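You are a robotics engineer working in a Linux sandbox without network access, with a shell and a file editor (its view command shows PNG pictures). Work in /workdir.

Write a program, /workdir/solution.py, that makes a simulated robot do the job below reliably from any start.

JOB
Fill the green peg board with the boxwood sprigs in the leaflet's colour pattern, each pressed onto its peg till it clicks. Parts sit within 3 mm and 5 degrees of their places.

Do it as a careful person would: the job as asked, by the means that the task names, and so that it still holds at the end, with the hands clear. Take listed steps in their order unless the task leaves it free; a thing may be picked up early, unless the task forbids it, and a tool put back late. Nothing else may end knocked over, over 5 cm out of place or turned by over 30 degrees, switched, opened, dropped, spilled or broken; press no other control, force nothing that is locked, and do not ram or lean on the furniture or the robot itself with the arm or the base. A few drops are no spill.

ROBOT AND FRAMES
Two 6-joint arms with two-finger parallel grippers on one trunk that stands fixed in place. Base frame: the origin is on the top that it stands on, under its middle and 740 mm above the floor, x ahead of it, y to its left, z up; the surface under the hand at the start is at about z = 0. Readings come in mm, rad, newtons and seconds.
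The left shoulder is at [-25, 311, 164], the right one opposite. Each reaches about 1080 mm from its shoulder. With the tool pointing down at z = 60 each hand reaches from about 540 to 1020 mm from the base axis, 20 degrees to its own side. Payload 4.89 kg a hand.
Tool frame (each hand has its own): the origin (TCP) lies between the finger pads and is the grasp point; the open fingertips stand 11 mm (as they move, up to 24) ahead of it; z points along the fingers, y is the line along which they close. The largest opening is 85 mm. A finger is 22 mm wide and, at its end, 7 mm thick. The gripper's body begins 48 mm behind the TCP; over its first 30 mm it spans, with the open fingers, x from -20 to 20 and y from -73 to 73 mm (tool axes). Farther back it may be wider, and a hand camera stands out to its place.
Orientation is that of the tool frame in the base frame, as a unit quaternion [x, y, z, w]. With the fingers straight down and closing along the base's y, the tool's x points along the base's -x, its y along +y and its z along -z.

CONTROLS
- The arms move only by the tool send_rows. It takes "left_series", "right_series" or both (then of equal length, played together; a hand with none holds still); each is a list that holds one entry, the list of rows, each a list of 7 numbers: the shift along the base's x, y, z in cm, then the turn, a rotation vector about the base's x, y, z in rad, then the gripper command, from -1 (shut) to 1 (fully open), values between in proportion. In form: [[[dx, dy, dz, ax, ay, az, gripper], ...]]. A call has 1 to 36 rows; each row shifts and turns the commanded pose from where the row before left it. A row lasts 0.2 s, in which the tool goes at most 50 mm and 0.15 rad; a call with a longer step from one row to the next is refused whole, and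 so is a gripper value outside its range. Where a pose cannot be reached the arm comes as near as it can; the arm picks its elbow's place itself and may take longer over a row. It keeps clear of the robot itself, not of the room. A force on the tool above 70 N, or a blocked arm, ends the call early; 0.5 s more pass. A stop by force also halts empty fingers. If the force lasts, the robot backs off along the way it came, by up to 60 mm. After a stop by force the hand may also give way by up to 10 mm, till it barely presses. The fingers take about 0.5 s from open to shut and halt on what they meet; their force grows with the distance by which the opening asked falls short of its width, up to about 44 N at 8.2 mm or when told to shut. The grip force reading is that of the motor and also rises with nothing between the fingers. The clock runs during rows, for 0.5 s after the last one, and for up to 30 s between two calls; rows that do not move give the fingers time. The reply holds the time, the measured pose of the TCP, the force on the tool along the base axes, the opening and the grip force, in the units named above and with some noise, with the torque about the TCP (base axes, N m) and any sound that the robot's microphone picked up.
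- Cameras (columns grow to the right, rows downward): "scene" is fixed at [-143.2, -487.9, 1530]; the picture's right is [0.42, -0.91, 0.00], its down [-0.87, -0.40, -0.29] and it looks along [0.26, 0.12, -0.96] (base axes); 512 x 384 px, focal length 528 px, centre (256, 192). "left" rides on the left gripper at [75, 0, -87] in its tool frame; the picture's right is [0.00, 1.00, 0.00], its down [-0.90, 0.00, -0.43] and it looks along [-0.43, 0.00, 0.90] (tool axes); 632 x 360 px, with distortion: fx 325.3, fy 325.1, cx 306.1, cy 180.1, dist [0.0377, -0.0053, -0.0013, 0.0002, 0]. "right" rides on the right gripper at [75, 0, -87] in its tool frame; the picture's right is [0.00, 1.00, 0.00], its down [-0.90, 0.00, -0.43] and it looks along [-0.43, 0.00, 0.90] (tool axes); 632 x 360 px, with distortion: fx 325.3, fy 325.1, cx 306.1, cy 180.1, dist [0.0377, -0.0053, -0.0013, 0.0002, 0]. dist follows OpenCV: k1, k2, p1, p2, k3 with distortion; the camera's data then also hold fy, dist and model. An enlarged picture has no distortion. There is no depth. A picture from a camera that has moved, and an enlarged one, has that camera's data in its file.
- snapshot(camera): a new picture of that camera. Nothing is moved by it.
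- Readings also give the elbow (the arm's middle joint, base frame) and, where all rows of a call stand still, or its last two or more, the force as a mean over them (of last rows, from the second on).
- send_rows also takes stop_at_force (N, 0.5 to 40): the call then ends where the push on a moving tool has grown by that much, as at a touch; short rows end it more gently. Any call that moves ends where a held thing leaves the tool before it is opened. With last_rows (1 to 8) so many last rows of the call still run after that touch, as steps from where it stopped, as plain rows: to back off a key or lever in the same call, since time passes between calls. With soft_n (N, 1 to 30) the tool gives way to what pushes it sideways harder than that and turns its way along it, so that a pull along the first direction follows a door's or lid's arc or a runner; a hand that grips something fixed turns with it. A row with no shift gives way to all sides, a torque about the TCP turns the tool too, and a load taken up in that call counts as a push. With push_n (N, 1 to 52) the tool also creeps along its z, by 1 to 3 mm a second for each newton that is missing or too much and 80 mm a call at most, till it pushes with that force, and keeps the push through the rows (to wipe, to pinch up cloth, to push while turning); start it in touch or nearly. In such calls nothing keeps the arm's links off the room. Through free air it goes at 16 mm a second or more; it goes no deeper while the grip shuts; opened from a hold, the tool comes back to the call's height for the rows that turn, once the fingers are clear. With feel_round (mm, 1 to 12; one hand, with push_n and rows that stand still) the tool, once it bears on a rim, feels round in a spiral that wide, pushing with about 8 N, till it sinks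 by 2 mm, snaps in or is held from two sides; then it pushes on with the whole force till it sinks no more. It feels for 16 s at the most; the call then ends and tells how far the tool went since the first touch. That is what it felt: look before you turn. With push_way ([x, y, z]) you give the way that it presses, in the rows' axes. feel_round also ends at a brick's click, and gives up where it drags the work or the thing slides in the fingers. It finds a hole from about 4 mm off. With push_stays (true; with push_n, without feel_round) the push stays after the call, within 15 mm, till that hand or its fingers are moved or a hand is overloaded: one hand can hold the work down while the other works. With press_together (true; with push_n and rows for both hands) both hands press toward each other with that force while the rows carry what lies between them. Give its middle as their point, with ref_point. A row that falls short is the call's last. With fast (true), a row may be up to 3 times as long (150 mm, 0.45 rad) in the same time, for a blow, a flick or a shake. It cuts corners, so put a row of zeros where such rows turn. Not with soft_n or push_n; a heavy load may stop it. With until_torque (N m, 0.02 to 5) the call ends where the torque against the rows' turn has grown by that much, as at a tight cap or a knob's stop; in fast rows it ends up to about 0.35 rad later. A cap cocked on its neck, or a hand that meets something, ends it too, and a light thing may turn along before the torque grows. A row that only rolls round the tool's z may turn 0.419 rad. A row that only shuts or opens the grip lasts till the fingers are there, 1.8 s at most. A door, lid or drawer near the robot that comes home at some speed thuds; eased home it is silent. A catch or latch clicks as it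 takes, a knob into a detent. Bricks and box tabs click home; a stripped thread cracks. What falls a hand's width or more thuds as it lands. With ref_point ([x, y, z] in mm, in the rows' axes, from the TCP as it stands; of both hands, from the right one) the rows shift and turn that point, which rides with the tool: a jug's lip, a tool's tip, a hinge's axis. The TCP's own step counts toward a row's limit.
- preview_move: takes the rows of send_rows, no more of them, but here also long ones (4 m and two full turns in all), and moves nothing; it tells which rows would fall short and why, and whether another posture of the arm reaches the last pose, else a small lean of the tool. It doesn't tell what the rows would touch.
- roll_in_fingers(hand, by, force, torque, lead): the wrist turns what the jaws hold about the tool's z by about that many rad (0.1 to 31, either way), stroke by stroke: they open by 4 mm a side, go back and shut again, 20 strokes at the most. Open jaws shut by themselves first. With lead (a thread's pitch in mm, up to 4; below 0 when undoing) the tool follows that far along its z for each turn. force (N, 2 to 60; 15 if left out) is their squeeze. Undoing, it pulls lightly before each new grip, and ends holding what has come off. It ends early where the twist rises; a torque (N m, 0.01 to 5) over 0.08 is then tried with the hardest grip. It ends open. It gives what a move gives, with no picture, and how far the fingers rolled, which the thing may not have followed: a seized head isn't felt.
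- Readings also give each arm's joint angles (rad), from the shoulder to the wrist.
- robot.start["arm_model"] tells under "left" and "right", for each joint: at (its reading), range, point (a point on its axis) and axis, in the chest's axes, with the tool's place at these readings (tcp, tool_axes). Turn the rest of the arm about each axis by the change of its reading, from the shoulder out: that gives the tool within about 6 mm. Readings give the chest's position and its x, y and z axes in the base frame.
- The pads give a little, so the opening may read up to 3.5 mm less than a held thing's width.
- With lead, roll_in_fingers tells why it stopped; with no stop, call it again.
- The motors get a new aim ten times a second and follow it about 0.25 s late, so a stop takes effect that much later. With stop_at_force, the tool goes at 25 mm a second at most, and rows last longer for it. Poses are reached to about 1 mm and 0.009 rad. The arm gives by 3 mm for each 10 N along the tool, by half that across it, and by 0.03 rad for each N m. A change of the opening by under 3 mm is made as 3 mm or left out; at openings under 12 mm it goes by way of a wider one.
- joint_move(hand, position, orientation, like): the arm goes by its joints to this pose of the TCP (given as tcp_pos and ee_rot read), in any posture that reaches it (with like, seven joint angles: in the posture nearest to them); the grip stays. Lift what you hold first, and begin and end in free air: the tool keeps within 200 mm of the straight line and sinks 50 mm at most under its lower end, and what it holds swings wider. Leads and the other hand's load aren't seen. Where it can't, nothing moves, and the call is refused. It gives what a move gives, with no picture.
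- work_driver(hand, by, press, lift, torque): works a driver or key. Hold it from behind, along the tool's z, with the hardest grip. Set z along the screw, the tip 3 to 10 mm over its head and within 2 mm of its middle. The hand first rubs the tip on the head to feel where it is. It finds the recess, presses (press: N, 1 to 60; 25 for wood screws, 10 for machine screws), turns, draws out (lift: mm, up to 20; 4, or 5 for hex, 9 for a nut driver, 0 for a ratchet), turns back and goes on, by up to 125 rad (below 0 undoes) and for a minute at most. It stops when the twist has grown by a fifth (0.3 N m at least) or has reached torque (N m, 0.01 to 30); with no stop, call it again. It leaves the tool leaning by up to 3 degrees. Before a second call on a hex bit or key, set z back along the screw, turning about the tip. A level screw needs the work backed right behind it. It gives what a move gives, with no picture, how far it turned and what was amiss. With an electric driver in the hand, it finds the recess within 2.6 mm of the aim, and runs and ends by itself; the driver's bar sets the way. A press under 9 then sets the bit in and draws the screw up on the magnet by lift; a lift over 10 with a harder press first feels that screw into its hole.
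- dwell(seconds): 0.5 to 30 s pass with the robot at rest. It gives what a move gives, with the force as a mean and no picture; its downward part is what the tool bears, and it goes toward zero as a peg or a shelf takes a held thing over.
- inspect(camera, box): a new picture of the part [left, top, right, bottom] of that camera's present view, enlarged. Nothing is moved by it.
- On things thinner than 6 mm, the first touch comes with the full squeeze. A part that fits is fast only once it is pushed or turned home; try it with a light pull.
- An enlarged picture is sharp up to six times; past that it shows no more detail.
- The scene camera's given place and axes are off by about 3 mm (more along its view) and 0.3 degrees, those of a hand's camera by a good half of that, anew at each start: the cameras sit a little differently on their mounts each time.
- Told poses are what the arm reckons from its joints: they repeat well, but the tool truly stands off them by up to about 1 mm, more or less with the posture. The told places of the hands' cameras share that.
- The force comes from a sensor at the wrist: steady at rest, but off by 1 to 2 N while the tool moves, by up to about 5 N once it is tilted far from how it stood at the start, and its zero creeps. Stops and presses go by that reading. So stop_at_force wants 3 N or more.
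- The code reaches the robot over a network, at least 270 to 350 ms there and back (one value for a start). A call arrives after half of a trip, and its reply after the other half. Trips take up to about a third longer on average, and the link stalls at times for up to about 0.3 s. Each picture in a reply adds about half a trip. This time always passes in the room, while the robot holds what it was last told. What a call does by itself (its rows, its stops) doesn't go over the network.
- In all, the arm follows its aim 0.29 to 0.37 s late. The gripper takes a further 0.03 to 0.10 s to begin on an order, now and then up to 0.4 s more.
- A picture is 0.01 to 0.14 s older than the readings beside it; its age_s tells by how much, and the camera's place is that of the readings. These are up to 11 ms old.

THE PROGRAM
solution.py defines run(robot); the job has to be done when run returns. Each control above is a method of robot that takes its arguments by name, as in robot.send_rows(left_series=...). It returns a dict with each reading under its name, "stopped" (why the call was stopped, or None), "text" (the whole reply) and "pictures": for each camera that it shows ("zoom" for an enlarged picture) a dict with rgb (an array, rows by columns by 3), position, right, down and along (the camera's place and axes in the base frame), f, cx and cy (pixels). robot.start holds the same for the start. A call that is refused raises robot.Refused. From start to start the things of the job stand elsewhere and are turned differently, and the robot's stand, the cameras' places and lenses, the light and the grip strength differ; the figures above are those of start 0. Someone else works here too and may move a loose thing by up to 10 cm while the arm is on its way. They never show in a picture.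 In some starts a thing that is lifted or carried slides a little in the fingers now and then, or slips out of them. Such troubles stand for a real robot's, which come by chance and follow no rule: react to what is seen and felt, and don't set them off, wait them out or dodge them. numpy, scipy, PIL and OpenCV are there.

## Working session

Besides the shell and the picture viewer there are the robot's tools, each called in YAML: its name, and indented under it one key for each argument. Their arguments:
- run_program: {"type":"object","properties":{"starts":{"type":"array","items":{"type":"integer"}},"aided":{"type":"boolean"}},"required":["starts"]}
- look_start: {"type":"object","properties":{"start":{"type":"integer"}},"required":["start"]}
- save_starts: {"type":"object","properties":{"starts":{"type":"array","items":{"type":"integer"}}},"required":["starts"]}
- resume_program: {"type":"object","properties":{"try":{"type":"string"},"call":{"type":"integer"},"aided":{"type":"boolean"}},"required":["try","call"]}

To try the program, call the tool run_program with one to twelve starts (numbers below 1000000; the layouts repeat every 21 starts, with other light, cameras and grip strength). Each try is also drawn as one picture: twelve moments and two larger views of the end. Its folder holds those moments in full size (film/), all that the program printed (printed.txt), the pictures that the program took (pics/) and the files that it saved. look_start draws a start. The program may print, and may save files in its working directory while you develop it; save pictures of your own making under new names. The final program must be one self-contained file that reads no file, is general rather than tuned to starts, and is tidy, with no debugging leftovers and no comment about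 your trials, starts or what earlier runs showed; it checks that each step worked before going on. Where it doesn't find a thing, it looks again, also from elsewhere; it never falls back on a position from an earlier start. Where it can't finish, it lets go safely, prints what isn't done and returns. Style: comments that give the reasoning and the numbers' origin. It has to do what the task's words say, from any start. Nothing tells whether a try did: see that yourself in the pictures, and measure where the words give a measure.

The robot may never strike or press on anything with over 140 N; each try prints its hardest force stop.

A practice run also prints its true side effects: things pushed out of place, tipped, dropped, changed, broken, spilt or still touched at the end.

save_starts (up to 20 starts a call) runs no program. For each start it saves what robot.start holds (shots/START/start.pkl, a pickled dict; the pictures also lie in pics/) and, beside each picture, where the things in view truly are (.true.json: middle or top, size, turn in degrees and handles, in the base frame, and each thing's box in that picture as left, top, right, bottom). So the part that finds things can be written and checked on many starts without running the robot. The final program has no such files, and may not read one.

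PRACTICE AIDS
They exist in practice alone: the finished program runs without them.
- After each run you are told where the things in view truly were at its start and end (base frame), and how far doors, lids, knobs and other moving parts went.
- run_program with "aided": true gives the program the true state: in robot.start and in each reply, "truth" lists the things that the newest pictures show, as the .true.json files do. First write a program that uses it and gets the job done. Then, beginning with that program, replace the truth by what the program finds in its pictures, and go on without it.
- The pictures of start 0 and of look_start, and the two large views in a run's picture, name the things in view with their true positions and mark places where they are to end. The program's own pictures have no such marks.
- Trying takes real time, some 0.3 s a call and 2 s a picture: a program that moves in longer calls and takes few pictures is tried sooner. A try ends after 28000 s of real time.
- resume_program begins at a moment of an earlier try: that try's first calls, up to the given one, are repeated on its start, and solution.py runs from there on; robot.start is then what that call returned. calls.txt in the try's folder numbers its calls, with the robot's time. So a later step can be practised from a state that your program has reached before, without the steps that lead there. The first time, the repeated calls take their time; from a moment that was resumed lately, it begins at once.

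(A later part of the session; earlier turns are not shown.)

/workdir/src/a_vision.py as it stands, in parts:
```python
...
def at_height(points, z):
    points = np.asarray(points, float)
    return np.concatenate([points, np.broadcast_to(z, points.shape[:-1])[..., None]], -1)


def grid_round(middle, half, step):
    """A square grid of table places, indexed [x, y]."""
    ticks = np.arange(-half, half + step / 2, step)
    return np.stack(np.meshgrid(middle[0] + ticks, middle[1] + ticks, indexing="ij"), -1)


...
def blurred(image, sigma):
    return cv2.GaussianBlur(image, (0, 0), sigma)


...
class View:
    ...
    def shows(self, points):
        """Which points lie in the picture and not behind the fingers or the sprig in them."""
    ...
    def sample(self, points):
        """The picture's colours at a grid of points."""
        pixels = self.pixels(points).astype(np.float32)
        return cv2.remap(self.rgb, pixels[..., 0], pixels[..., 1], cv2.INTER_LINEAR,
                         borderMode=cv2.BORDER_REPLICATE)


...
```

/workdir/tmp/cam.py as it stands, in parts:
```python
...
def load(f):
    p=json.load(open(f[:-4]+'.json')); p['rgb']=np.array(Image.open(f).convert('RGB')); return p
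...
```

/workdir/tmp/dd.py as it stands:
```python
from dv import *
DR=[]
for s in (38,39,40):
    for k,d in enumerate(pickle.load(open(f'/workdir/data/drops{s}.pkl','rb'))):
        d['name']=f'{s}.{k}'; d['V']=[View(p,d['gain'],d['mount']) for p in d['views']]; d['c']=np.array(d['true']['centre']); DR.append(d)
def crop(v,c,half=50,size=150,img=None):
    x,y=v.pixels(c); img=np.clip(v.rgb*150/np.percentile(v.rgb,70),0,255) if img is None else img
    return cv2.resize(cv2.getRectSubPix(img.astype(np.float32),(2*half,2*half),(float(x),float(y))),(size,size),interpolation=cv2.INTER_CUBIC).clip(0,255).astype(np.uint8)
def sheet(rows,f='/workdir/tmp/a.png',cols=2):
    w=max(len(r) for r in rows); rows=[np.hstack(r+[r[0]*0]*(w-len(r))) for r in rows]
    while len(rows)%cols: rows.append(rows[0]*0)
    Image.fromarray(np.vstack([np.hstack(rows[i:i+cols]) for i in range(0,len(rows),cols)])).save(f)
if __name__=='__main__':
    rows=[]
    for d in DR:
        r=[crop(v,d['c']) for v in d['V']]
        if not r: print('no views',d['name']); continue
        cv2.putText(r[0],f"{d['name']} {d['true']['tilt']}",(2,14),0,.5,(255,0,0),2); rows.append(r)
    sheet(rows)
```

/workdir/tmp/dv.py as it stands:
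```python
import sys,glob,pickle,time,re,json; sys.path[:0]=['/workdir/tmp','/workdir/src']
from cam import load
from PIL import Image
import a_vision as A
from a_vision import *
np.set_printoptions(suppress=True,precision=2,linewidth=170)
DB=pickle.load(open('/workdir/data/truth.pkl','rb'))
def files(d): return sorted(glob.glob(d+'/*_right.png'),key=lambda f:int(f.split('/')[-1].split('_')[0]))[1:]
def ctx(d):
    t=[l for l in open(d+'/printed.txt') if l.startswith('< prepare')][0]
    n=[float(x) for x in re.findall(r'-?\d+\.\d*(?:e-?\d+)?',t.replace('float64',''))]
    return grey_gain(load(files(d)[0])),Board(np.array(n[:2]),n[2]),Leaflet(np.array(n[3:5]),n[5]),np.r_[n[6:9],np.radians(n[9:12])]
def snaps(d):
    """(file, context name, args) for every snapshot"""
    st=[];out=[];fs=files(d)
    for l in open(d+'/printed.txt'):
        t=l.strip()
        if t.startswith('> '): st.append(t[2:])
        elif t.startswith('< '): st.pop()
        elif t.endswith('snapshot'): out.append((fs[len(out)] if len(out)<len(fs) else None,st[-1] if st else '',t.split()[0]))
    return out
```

View /workdir/start0/pics/000_scene.png

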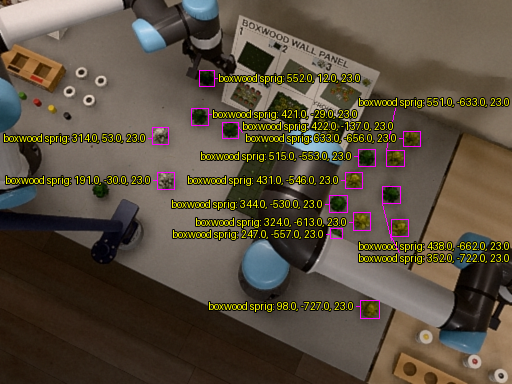

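```bash
cd /workdir && cat > tmp/q.py <<'E'
import pickle,numpy as np
DB=pickle.load(open('/workdir/data/truth.pkl','rb'))
print(type(DB), list(DB)[:30] if isinstance(DB,dict) else len(DB))
k=list(DB)[0]
print(DB[k] if len(str(DB[k]))<1500 else str(DB[k])[:1500])
for k in DB:
    v=DB[k]
    try:
        print(k,{kk:(len(vv) if hasattr(vv,'__len__') else vv) for kk,vv in v.items()})
    except Exception as e: print(k,len(v))
E
python3 tmp/q.py; ls runs | tail -30; for d in runs/017* runs/018*; do python3 tmp/sum.py $d | cut -c1-260; done
```

```text
<class 'dict'> [0, 1, 2, 3, 4, 5, 6, 7, 8, 9, 10, 11, 12, 13, 14, 15, 16, 17, 18, 19, 20]
[{'name': 'boxwood sprig', 'centre': [515.0, -553.0, 23.0], 'size': [50.0, 50.0, 46.0], 'yaw': -155.0, 'tilt': 0, 'foot_top_z': [0.0, 46.0]}, {'name': 'boxwood sprig', 'centre': [438.0, -662.0, 23.0], 'size': [50.0, 50.0, 46.0], 'yaw': 134.0, 'tilt': 0, 'foot_top_z': [0.0, 46.0]}, {'name': 'boxwood sprig', 'centre': [421.0, -29.0, 23.0], 'size': [50.0, 50.0, 46.0], 'yaw': -145.0, 'tilt': 0, 'foot_top_z': [0.0, 46.0]}, {'name': 'boxwood sprig', 'centre': [344.0, -530.0, 23.0], 'size': [50.0, 50.0, 46.0], 'yaw': 23.0, 'tilt': 0, 'foot_top_z': [0.0, 46.0]}, {'name': 'boxwood sprig', 'centre': [324.0, -613.0, 23.0], 'size': [50.0, 50.0, 46.0], 'yaw': -97.0, 'tilt': 0, 'foot_top_z': [0.0, 46.0]}, {'name': 'boxwood sprig', 'centre': [314.0, 53.0, 23.0], 'size': [50.0, 50.0, 46.0], 'yaw': -164.0, 'tilt': 0, 'foot_top_z': [0.0, 46.0]}, {'name': 'boxwood sprig', 'centre': [431.0, -546.0, 23.0], 'size': [50.0, 50.0, 46.0], 'yaw': -56.0, 'tilt': 0, 'foot_top_z': [0.0, 46.0]}, {'name': 'boxwood sprig', 'centre': [228.0, -661.0, 23.0], 'size': [50.0, 50.0, 46.0], 'yaw': 84.0, 'tilt': 0, 'foot_top_z': [0.0, 46.0]}, {'name': 'boxwood sprig', 'centre':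 [352.0, -722.0, 23.0], 'size': [50.0, 50.0, 46.0], 'yaw': -30.0, 'tilt': 0, 'foot_top_z': [0.0, 46.0]}, {'name': 'boxwood sprig', 'centre': [551.0, -633.0, 23.0], 'size': [50.0, 50.0, 46.0], 'yaw': 165.0, 'tilt': 0, 'foot_top_z': [0.0, 46.0]}, {'name': 'boxwood sprig', 'centre': [98.0, -727.0, 23.0], 'size': [50.0, 50.0, 46.0], 'yaw': 40.0, 't
0 18
1 20
2 18
3 16
4 17
5 20
6 21
7 22
8 17
9 17
10 16
11 16
12 16
13 16
14 16
15 16
16 16
17 16
18 16
19 16
20 16
014_start2
015_start2
016_start5
017_start2
018_start0
018_start5
018_start7
019_start5
020_start21
020_start22
020_start23
020_start24
020_start25
020_start26
020_start27
020_start28
020_start29
020_start30
020_start31
020_start32
021_start31
021_start33
021_start34
021_start35
021_start36
021_start37
022_start35
023_start38
023_start39
023_start40
== runs/017_start2
< prepare None Board(  ([ 324.18, -443.75]), yaw= (-0.00091031334086585)) Leaflet(  ([ 495.61, -304.76]), yaw= (-0.12558542920357119)) mount [-0.52 -0.28 2.84] [-0.11 -0. -0.01] ggggywygyygywygggg n=20 [yellow[ 136. -524.] s=0.97 f=0, green[ 170. -746.] s=0.79
fill 12: Lwhite[371. -7.] T [-0.12 0. -0.2 ] lean0.00 dev [ 0.32 -0.27] probes5(-3.2,-0.4) snap@8.7 homeT
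fill 5: Lwhite[ 386. -264.] T [ 0.25 -0. -0.2 ] lean0.00 dev [-0.99 -0.06] probes1(-0.0,-0.4) snap@5.1 homeT
fill 11: Lyellow[ 431. -713.] T [-0.15 0. -0.3 ] lean0.00 dev [-0.3 0.13] probes1(-0.7,-1.3) snap@14.1 homeT
fill 13: Lyellow[ 439. -787.] T [ 0.4 -0. 0.5] lean0.00 dev [-0.04 1.56] probes1(0.6,0.3) snap@7.9 homeT
fill 8: Lyellow[ 264. -706.] T [ 0.16 -0. 0.5 ] lean0.00 dev [0.16 0.64] probes1(0.4,1.0) snap@9.8 homeT
fill 9: Lyellow[ 279. -791.] T [0.23 0. 0.2 ] lean0.00 dev [0.7 1.33] probes7(0.3,-0.6) snap@7.7 homeT
fill 4: Lyellow[ 599. -598.] Tfail T [0.24 0. 1. ] PUT STOP#197: stopped in row 17 (right hand): t Lyellow[ 576. -618.] T [ 0.07 -0. 0.5 ] lean0.00 dev [0.93 0.02] probes7(1.4,-2.5) snap@7.3 homeT
fill 6: Lyellow[ 135. -520.] Tfail Tfail Lyellow[ 135. -520.] Tfail Tfail Lyellow[ 135. -520.] Tfail Tfail Lyellow[ 135. -520.] Tfail Tfail
fill 15: Lgreen[ 446. -630.] T [-0.67 -0. 0.52] lean0.26 dev [ 1.45 -0.61] probes1(-0.1,-1.2) snap@12.5 homeT
fill 16: Lgreen[ 347. -105.] T [-0.14 -0. -0.58] lean0.26 dev [ 1.31 -0.58] probes1(0.0,0.3) snap@14.7 homeT
fill 14: Lgreen[ 342. -627.] T [ 0. -0. -0.14] lean0.26 dev [ 0. -0.] probes1(-0.1,0.5) snap@7.8 homeT
fill 17: Lgreen[544. -34.] T [ 0.16 -0. 0.01] lean0.26 dev [-0. -0.] probes1(-0.2,0.4) snap@15.2 homeT
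fill 7: Lgreen[ 276. -235.] T [ 0.27 -0. 0.7 ] lean0.00 dev [ 0.74 -1.44] probes1(0.3,0.1) snap@5.7 homeT
fill 10: Lgreen[ 343. -706.] T [-0.11 -0. 1.4 ] lean0.00 dev [-0.13 0.67] probes1(-0.4,0.1) snap@8.9 homeT
fill 1: Lgreen[ 235. -627.] T [ 0.23 -0. 1.2 ] lean0.00 dev [ 0.02 -0.75] probes1(0.1,-0.6) snap@5.4 homeT
fill 2: Lgreen[ 169. -745.] T [ 0.18 -0. 0.6 ] lean0.00 dev [-0.47 0.01] probes1(-0.6,-0.4) snap@10.9 homeT
fill 0: Lgreen[467. 54.] T [ 0.43 -0. 1.3 ] lean0.00 dev [ 0.34 -0.04] probes1(-0.8,-0.1) snap@9.4 homeT
fill 3: Lgreen[ 663. -756.] Tfail T [-0.15 -0. 0.73] PUT STOP#776: stopped in row 17 (right hand): t Lgreen[ 597. -679.] T [ 0.02 -0. 0.4 ] lean0.00 dev [-0. -0.] probes1(0.1,0.7) snap@14.9 homeT
 Not done: 1 pegs have no sprig.
 REAL 678 cpu 14
== runs/018_start0
< prepare None Board(  ([ 324.26, -345.14]), yaw= (-0.0015035501743941727)) Leaflet(  ([ 508.46, -275.46]), yaw= (-0.00893517327398692)) mount [ 0.1 -2.25 1.99] [0.01 0.02 0.01] ggggywygyygywygggg n=18 [yellow[ 98. -728.] s=0.92 f=0, green[ 156. -564.] s=0.80 
fill 12: Lwhite[191. -33.] T [-0.56 -0. 0.5 ] lean0.00 dev [ 0.36 -0.12] probes1(-0.1,0.8) snap@7.1 homeT
fill 5: LFalse white[312. 52.] LFalse white[312. 52.] LFalse white[312. 52.] LFalse white[312. 52.] LFalse white[312. 52.] LFalse white[312. 52.] LFalse white[312. 52.] LFalse white[312. 52.] LFalse white[312. 52.] LFalse white[312. 52.] LFalse white[312. 52.]
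fill 13: Lyellow[ 634. -655.] T [-0.08 -0. 1.1 ] lean0.00 dev [0.37 0.34] probes1(0.6,-0.2) snap@16.2 homeT
fill 11: Lyellow[ 352. -721.] Tfail Tfail Lyellow[ 325. -613.] T [-0.14 -0. -0.5 ] lean0.00 dev [-0.13 -1. ] probes1(-0.6,0.7) snap@16.0 homeT
fill 9: Lyellow[ 431. -546.] T [-0.16 0. -0. ] lean0.00 dev [-0.13 -0.36] probes1(-0.5,0.9) snap@7.3 homeT
fill 8: Lyellow[ 270. -708.] T [-0.46 -0. -0.2 ] lean0.00 dev [-0.29 -0.72] probes1(-1.1,1.4) snap@17.5 homeT
fill 6: Lyellow[ 98. -728.] T [ 0.21 -0. -0.6 ] lean0.00 dev [-0.53 -0.13] probes1(0.6,-0.3) snap@13.2 homeT
fill 4: Lyellow[ 552. -632.] T [-0.3 -0. 0.1] lean0.00 dev [-0.51 -1.17] probes1(-1.1,-0.2) snap@27.1 homeT
fill 17: Lgreen[ 344. -530.] T [-0.03 -0. 0.79] lean0.26 dev [-1.45 -1.25] probes2(1.4,0.0) snap@6.8 homeT
fill 16: Lgreen[ 80. 129.] Tfail T [-1.24 -0. 1. ] PUT STOP#491: stopped in row 17 (right hand): t Lgreen[200. 102.] T [-0.32 -0. 0.81] lean0.26 dev [-0.17 -0.07] probes1(-0.9,-0.5) snap@7.9 homeT
fill 15: Lgreen[ 422. -137.] T [-0.13 0. 0.56] lean0.26 dev [-0.84 -1.3 ] probes1(-0.7,-0.6) snap@7.2 homeT
fill 14: Lgreen[552. 11.] T [ 0.41 -0. 1.3 ] lean0.00 dev [0. 0.] probes1(-0.6,0.7) snap@8.2 homeT
fill 10: Lgreen[ 248. -557.] T [ 0.17 -0. 0.7 ] lean0.00 dev [-0.07 -0.17] probes1(-1.0,0.5) snap@16.6 homeT
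fill 7: Lgreen[ 229. -662.] T [ 0.28 -0. 1.4 ] lean0.00 dev [-0.47 -1.43] probes1(-0.2,1.2) snap@16.8 homeT
fill 3: Lgreen[ 516. -554.] T [ 0.42 -0. 1.8 ] lean0.00 dev [-0.94 -0.05] probes1(0.3,1.0) snap@16.2 homeT
fill 2: Lgreen[ 438. -662.] T [-0.2 0. 0.7] lean0.00 dev [ 0.38 -0.08] probes1(-0.0,0.3) snap@14.8 homeT
fill 1: Lgreen[422. -28.] T [0.11 0. 0.6 ] lean0.00 dev [ 0.38 -0.56] probes1(0.2,-0.2) snap@14.7 homeT
fill 0: Lgreen[ 155. -565.] Tfail T [-0.94 0. 0.14] PUT STOP#676: stopped in row 17 (right hand): t Lgreen[ 220. -640.] T [-0.4 0. -0.1] lean0.00 dev [ 0.21 -1.21] probes1(-0.9,1.4) snap@15.6 homeT
 Not done: 1 pegs have no sprig.
 REAL 1192 cpu 27
== runs/018_start5
< prepare None Board(  ([ 274.57, -394.98]), yaw= (0.0017186816941570922)) Leaflet(  ([ 464.16, -310.68]), yaw= (0.004330763149830514)) mount [-0.25 -0.29 -0.73] [-0.27 0.08 0.06] ggggywygyygywygggg n=17 [yellow[ 94. -782.] s=0.95 f=0, green[ 144. -670.] s=0.7
fill 12: Lwhite[284. -53.] T [-0.65 0. 0.39] lean0.49 dev [-0.46 -0.32] probes1(0.5,0.0) snap@11.3 homeT
fill 5: LFalse white[ 380. -188.] LFalse white[ 380. -186.] LFalse white[ 380. -188.] LFalse white[ 380. -188.] LFalse white[ 380. -188.] LFalse white[ 380. -188.] LFalse white[ 382. -186.] LFalse white[ 380. -188.] LFalse white[ 380. -188.] LFalse white[ 380.
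fill 13: Lyellow[ 246. -686.] Tfail Tfail Lyellow[ 334. -671.] T [-0.26 -0. -0.19] lean0.26 dev [-0.93 0.16] probes1(-0.2,-0.1) snap@9.1 homeT
fill 11: Lyellow[ 94. -780.] T [-0.33 -0. -0.42] lean0.26 dev [-0.16 -1.02] probes1(0.0,-0.4) snap@17.0 homeT
fill 9: Lyellow[ 567. -779.] T [ 0.74 -0. 0.3 ] lean0.00 dev [ 0.49 -0.27] probes1(2.1,0.1) snap@9.0 homeT
fill 8: Lyellow[ 555. -626.] T [ 0.01 -0. 0.1 ] lean0.00 dev [ 1.02 -0.52] probes1(0.8,-1.7) snap@7.0 homeT
fill 6: Lyellow[ 388. -810.] T [ 0.07 -0. 0.2 ] lean0.00 dev [0.99 0.12] probes1(-0.6,-0.9) snap@8.2 homeT
fill 4: LFalse yellow[ 246. -686.] Lyellow[ 280. -630.] T [-0.06 -0. 0.3 ] lean0.00 dev [ 1.36 -0.58] probes1(0.1,-0.4) snap@16.3 homeT
fill 16: Lgreen[ 222. -596.] T [0.28 0. 0.27] lean1.08 dev [ 1.38 -0.31] probes1(-2.5,0.6) homeF PUT STOP#748: stopped in row 17 (right hand): t Lgreen[ 271. -625.] T [ 0.23 0. -0.12] lean1.08 dev [-0.06 -0.04] PUT Lgreen[ 266. -622.] T [-0.37 0. 0.04] lean1.0
fill 15: Lgreen[ 265. -622.] T [ 0.26 0. -0.14] lean0.87 dev [ 0.47 -0.56] probes1(-0.2,0.5) snap@12.2 homeT
fill 17: Lgreen[ 192. -134.] T [ 0.2 0. -0.46] lean0.66 dev [-0.34 0.97] probes1(-1.0,0.3) snap@8.4 homeT
fill 14: Lgreen[ 350. -580.] T [ 0.2 0. -0.41] lean0.49 dev [ 0.81 -0.1 ] probes1(-1.0,0.4) snap@19.9 homeT
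fill 10: Lgreen[293. 38.] T [-0.25 0. -0.2 ] lean0.00 dev [-0.52 0.68] probes7(-0.3,-2.0) snap@8.6 homeT
fill 7: Lgreen[ 468. -573.] T [-0.45 0. -0.3 ] lean0.00 dev [ 0.98 -1.37] probes1(-0.7,-0.2) snap@17.5 homeT
fill 2: Lgreen[ 291. -789.] T [0.41 0. 0.6 ] lean0.00 dev [ 0.62 -0.73] probes1(-0.4,0.9) snap@16.9 homeT
fill 1: Lgreen[ 143. -669.] T [0.45 0. 0.6 ] lean0.00 dev [ 0.64 -1.07] probes1(-1.0,0.3) snap@8.3 homeT
fill 3: Lgreen[ 435. -664.] T [0.25 0. 1.1 ] lean0.00 dev [ 1.12 -0.14] probes1(-0.4,0.6) snap@8.5 homeT
fill 0: Lgreen[188. -28.] T [0.32 0. 1. ] lean0.00 dev [ 0.95 -0.55] probes1(-0.0,-0.1) snap@7.7 homeT
 Not done: 2 pegs have no sprig.
 REAL 2132 cpu 53
== runs/018_start7
< prepare None Board(  ([ 324.36, -244.46]), yaw= (-0.002948019099779007)) Leaflet(  ([ 507.18, -172.09]), yaw= (0.0011287611912387725)) mount [ 1.08 -2.65 0.74] [-0.17 0.17 0.04] ggggywygyygywygggg n=16 [green[154. 20.] s=0.79 f=0, yellow[ 166. -544.] s=0.98 
fill 12: LFalse white[308. -16.] LFalse white[308. -14.] LFalse white[308. -16.] LFalse white[308. -16.] LFalse white[308. -16.] LFalse white[308. -14.] LFalse white[308. -16.] LFalse white[308. -16.] LFalse white[308. -14.] LFalse white[308. -16.] LFalse whit
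fill 5: LFalse white[308. -14.] LFalse white[308. -14.] LFalse white[308. -16.] LFalse white[308. -14.] LFalse white[308. -14.] LFalse white[308. -14.] LFalse white[308. -14.] LFalse white[308. -16.] LFalse white[308. -16.] LFalse white[308. -14.] LFalse white
fill 13: Lyellow[ 562. -562.] T [0.38 0. 0.4 ] lean0.00 dev [0.48 0.02] probes1(1.5,-0.0) snap@16.9 homeT
fill 9: Lyellow[ 344. -592.] T [-0.12 0. 0.4 ] lean0.00 dev [ 0.15 -0.23] probes1(-0.1,0.8) snap@7.0 homeT
fill 11: Lyellow[ 434. -424.] T [ 0.03 -0. 0.9 ] lean0.00 dev [-0.09 -0.94] probes1(-0.4,1.7) snap@7.0 homeT
fill 6: Lyellow[ 457. -509.] T [-0.2 0. 1. ] lean0.00 dev [-0.21 0.38] probes1(-0.8,0.3) snap@19.0 homeT
fill 8: Lyellow[ 164. -544.] Tfail T [-0.1 0. 0.11] PUT STOP#627: stopped in row 17 (right hand): t Lyellow[ 321. -539.] T [ 0.05 -0. 0.4 ] lean0.00 dev [-0.72 -0.19] probes1(-0.3,0.5) snap@7.2 homeT
fill 4: Lyellow[ 659. -547.] Tfail T [ 0.08 -0. 0.88] PUT STOP#660: stopped in row 17 (right hand): t Lyellow[ 641. -538.] Tfail T [-0.03 -0. 0.48] PUT STOP#672: stopped in row 17 (right hand): t Lyellow[ 640. -540.] T [ 0.04 -0. 0.1 ] lean0.00 dev [-1.38 0.21
fill 17: Lgreen[406. -57.] T [ 0.2 -0. 0.96] lean0.26 dev [-1.05 -0.05] probes1(0.7,1.0) snap@11.8 homeT
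fill 16: Lgreen[153. 20.] T [ 0.12 -0. 1.2 ] lean0.00 dev [-0.56 0.28] probes1(0.9,0.5) snap@10.0 homeT
fill 15: Lgreen[ 344. -430.] T [-0.08 -0. 1.5 ] lean0.00 dev [-0.7 -0.25] probes1(-0.4,0.3) snap@7.3 homeT
fill 10: Lgreen[ 426. -590.] T [ 0.18 -0. 1.7 ] lean0.00 dev [-0.42 0.91] probes1(0.6,0.8) snap@22.9 homeT
fill 14: Lgreen[421. 56.] T [ 0.15 -0. 1.6 ] lean0.00 dev [-0.53 -0.81] probes1(0.6,0.3) snap@16.3 homeT
fill 3: Lgreen[ 504. -430.] T [-0.28 0. 1.5 ] lean0.00 dev [-0.74 1.69] probes1(0.2,-1.1) snap@6.5 homeT
fill 7: Lgreen[ 244. -549.] Tfail T [0.15 0. 0.5 ] PUT STOP#834: stopped in row 17 (right hand): t Lgreen[ 301. -559.] T [ 0.01 -0. 0.3 ] lean0.00 dev [-0.84 -0.06] probes1(0.1,-0.9) snap@9.9 homeT
fill 2: Lgreen[ 639. -439.] Tfail T [0.49 0. 0.04] PUT STOP#867: stopped in row 17 (right hand): t Lgreen[ 618. -478.] T [ 0.51 -0. 0.3 ] lean0.00 dev [ 0.2 -0.19] probes1(0.3,0.2) snap@15.9 homeT
fill 1: Lgreen[ 225. -441.] Tfail T [-0.63 -0. 0.04] PUT Lgreen[ 321. -499.] T [ 0.19 -0. -0.5 ] lean0.00 dev [-0.4 0.01] probes1(0.3,-0.3) snap@13.2 homeT
fill 0:
 Not done: 3 pegs have no sprig.
 REAL 1527 cpu 51
```

```bash
cd /workdir && cat > tmp/st.py <<'E'
from dd import *
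def relief(views,middle,half,step,heights,sig=2.5):
    grid=grid_round(middle,half,step); scores=[]
    pairs=list(zip(range(len(views)),list(range(1,len(views)))+[0]))
    for z in heights:
        pts=at_height(grid,z); L=[]
        for v in views:
            l=np.log(v.sample(pts)[...,1]+12); l=l-blurred(l,3/step)
            L.append(l/np.sqrt(blurred(l*l,sig/step)+0.03**2)*v.shows(pts))
        s=np.array([blurred(L[a]*L[b],sig/step) for a,b in pairs])
        scores.append(s.mean(0))
    scores=np.array(scores)
    return heights[scores.argmax(0)],scores.max(0)
if __name__=='__main__':
    rows=[];t=time.time()
    for d in DR:
        if not d['V']: continue
        h,s=relief(d['V'],d['c'],45,1.,np.arange(0,90,1.))
        top=np.mean([v.sample(at_height(grid_round(d['c'],45,1.),d['c'][2]+12)) for v in d['V']],0); top=np.clip(top*150/np.percentile(top,70),0,255).astype(np.uint8)
        hc=cv2.applyColorMap((np.clip(h/80,0,1)*255).astype(np.uint8),cv2.COLORMAP_TURBO)[...,::-1]*(s>0.2)[...,None]
        r=[cv2.resize(x.astype(np.uint8),(150,150),interpolation=cv2.INTER_NEAREST) for x in (top,hc)]
        cv2.putText(r[0],f"{d['name']} {d['true']['tilt']}",(2,14),0,.5,(255,0,0),2); rows.append(r)
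    print(time.time()-t)
    sheet(rows,cols=5)
E
python3 tmp/st.py
```

```text
14.290209293365479
```

View /workdir/tmp/a.png

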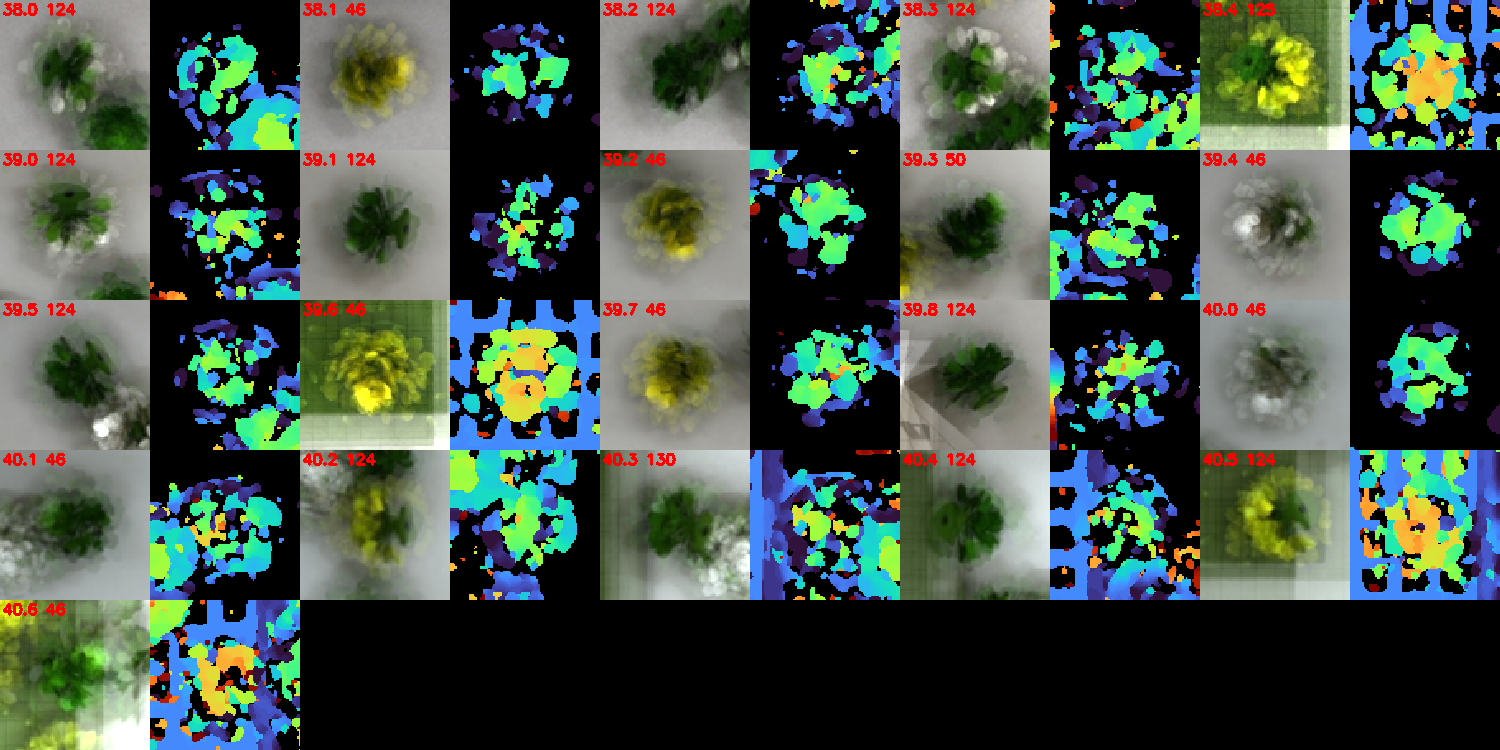

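```bash
cd /workdir && cat > tmp/q.py <<'E'
from dd import *
rows=[]
for d in DR:
    if d['name'] in('38.0','38.1','39.1','39.3','39.4','40.2','40.4','40.6'):
        r=[crop(v,d['c'],55,230) for v in d['V']]
        cv2.putText(r[0],f"{d['name']} {d['true']['tilt']}",(2,14),0,.5,(255,0,0),2); rows.append(r)
sheet(rows[:5],cols=1); sheet(rows[5:],'/workdir/tmp/b.png',cols=1)
E
python3 tmp/q.py
```

```text
(no output)
```

View /workdir/tmp/a.png

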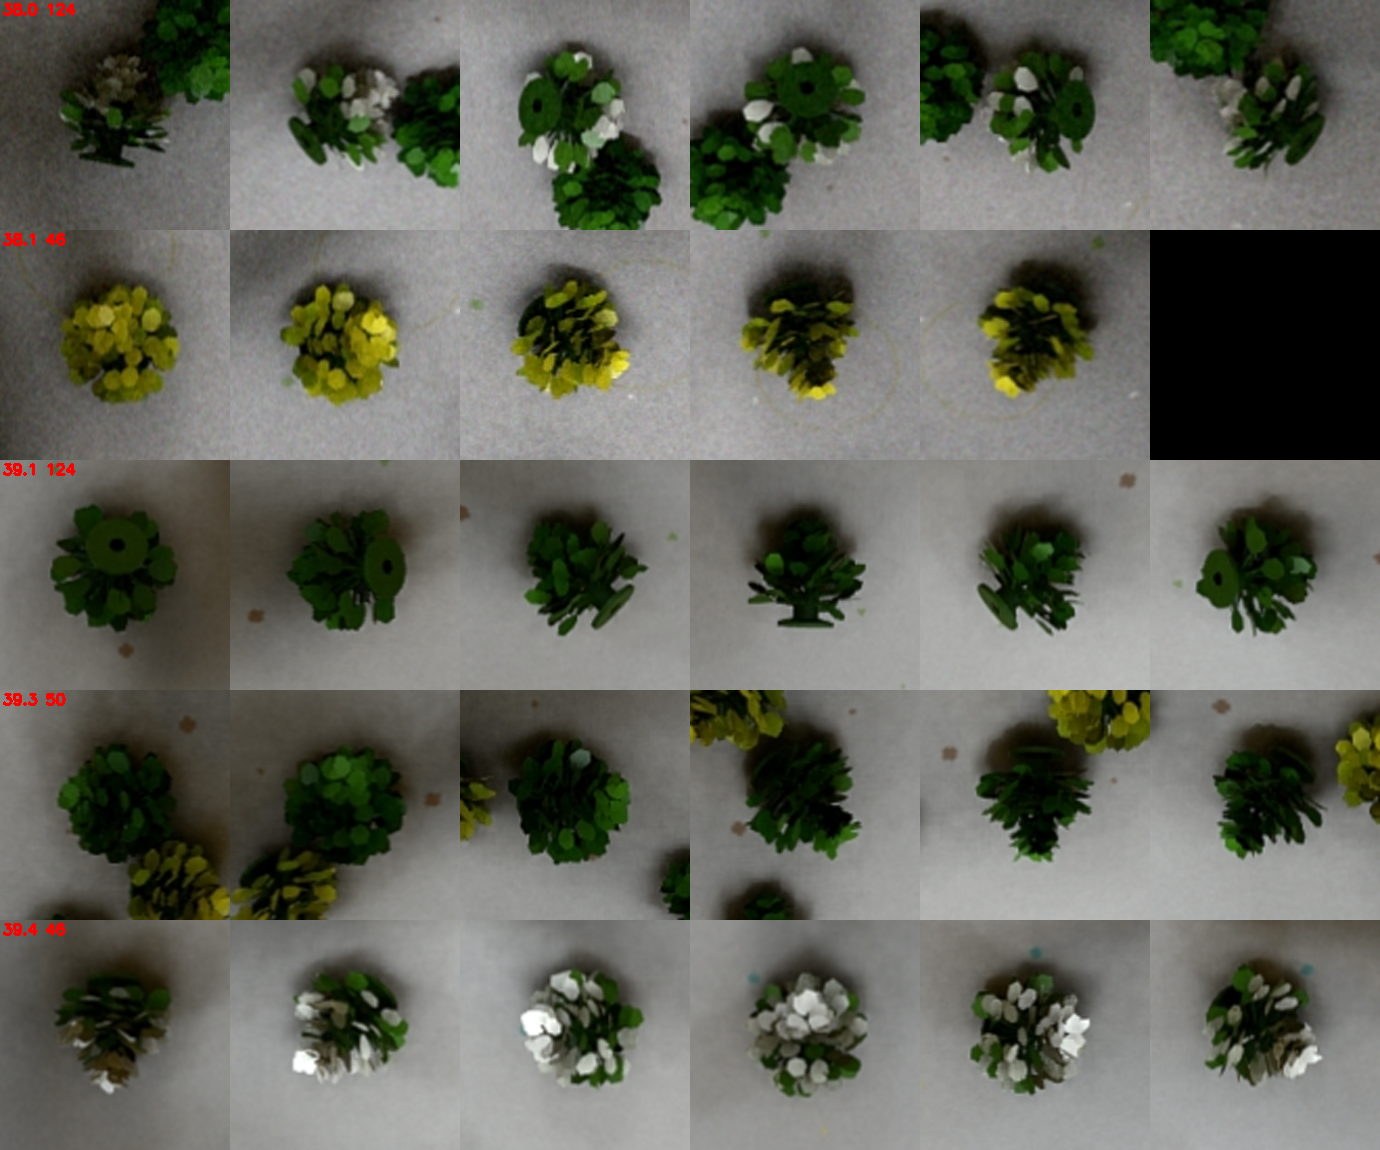

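```bash
cd /workdir
cat > tmp/q.py <<'E'
from dv import *
base=np.array([60,-420])
for k in DB:
    for t in DB[k]:
        r=np.linalg.norm(np.array(t['centre'][:2])-base)
        if r<165: print(k,t['centre'],round(r))
E
python3 tmp/q.py; ls data; cat tmp/cov.py | head -40
```

```text
2 [134.0, -523.0, 23.0] 127
5 [80.0, -306.0, 23.0] 116
7 [164.0, -546.0, 23.0] 163
12 [107.0, -558.0, 23.0] 146
16 [71.0, -576.0, 23.0] 156
16 [148.0, -289.0, 23.0] 158
18 [63.0, -284.0, 23.0] 136
20 [134.0, -566.0, 23.0] 164
cal2
drops38.pkl
drops39.pkl
drops40.pkl
r17
r18_0
r18_5
r18_7
s0
s1
s10
s2
s3
s4
s5
s6
s7
s8
s9
truth.pkl
import sys; sys.path.insert(0,'/workdir')
import pickle
from solution import *
from PIL import Image
np.set_printoptions(suppress=True,precision=2,linewidth=170)
class R: pass
def mk(s):
    r=R(); r.start=pickle.load(open(f'/workdir/shots/{s}/start.pkl','rb')); return Job(r)
J=mk(0); P0=J.robot.start['pictures']['right']
def view(pose):
    tcp,turn=tool_frame(pose); p=dict(P0); p['position']=tcp+turn.apply(CAMERA)
    p['right']=turn.apply([0,1,0]);p['down']=turn.apply([-0.903,0,-0.43]);p['along']=turn.apply([-0.43,0,0.903])
    return View(p,np.ones(3),np.zeros(6))
def segd(a,b,c,d):
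    # distance from segments eye(a)->points(b) to segment c-d, sampled
    best=np.full(b.shape[:-1],1e9)
    for t in np.linspace(0,1,12):
        q=c+(d-c)*t; u=b-a; k=np.clip(((q-a)*u).sum(-1)/(u*u).sum(-1),0,1); best=np.minimum(best,np.linalg.norm(a+u*k[...,None]-q,axis=-1))
    return best
G=grid_round((350,-280),660,10); PT=at_height(G,16)
def cover(pose,L):
    v=view(pose); ok=v.shows(PT)&~L.hides(v.eye,PT)
    b=J.arm.balls(pose)
    if b is None: return None
    tcp,turn=tool_frame(pose); wrist=tcp-242*turn.apply([0,0,1]); sw=J.arm.bearing(wrist)-np.arcsin(134/J.arm.radius(wrist))
    fe=b[0][-1]; sh=np.r_[J.arm.base,164]; d=fe-sh; D=np.linalg.norm(d); a=(425**2-392**2+D*D)/(2*D); h=np.sqrt(max(425**2-a*a,0))
    side=np.r_[heading(sw+np.pi/2),0]; n=np.cross(d/D,side); n*=np.sign(n[2]); el=sh+a*d/D+h*n
    for c,e,r in ((np.r_[J.arm.base,0],sh+(0,0,50),75),(sh,sh+138*side,70),(sh+138*side,el+138*side,60),(np.zeros(3),np.array([0,0,900.]),30),(np.array([30,0,0.]),np.array([30,0,80.]),50)):
        ok&=segd(v.eye,PT,c,e)>r
    ok&=np.linalg.norm(G-v.eye[:2],axis=-1)<1.1*(v.eye[2]-16)
    return ndimage.binary_erosion(ok,iterations=3)
LS=[Leaflet(np.array(p),y) for p,y in (((503,-170.),0),((465,-310.),0),((505,-370.),0))]
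def region(L): return (G[...,0]>40)&(G[...,0]<690)&(G[...,1]>-860)&(G[...,1]<300)&(np.linalg.norm(G-J.arm.base,axis=-1)>115)&(np.linalg.norm(G,axis=-1)>110)&(L.distance(PT)>30)&(np.linalg.norm(G-J.arm.base,axis=-1)<860)
def show(sets):
    rows=[]
    for poses in sets:
        t=[]
        for L in LS:
            J.leaflet=L; J.table=list(L.footprint()); c=np.zeros(G.shape[:2])
            for p in poses:
```

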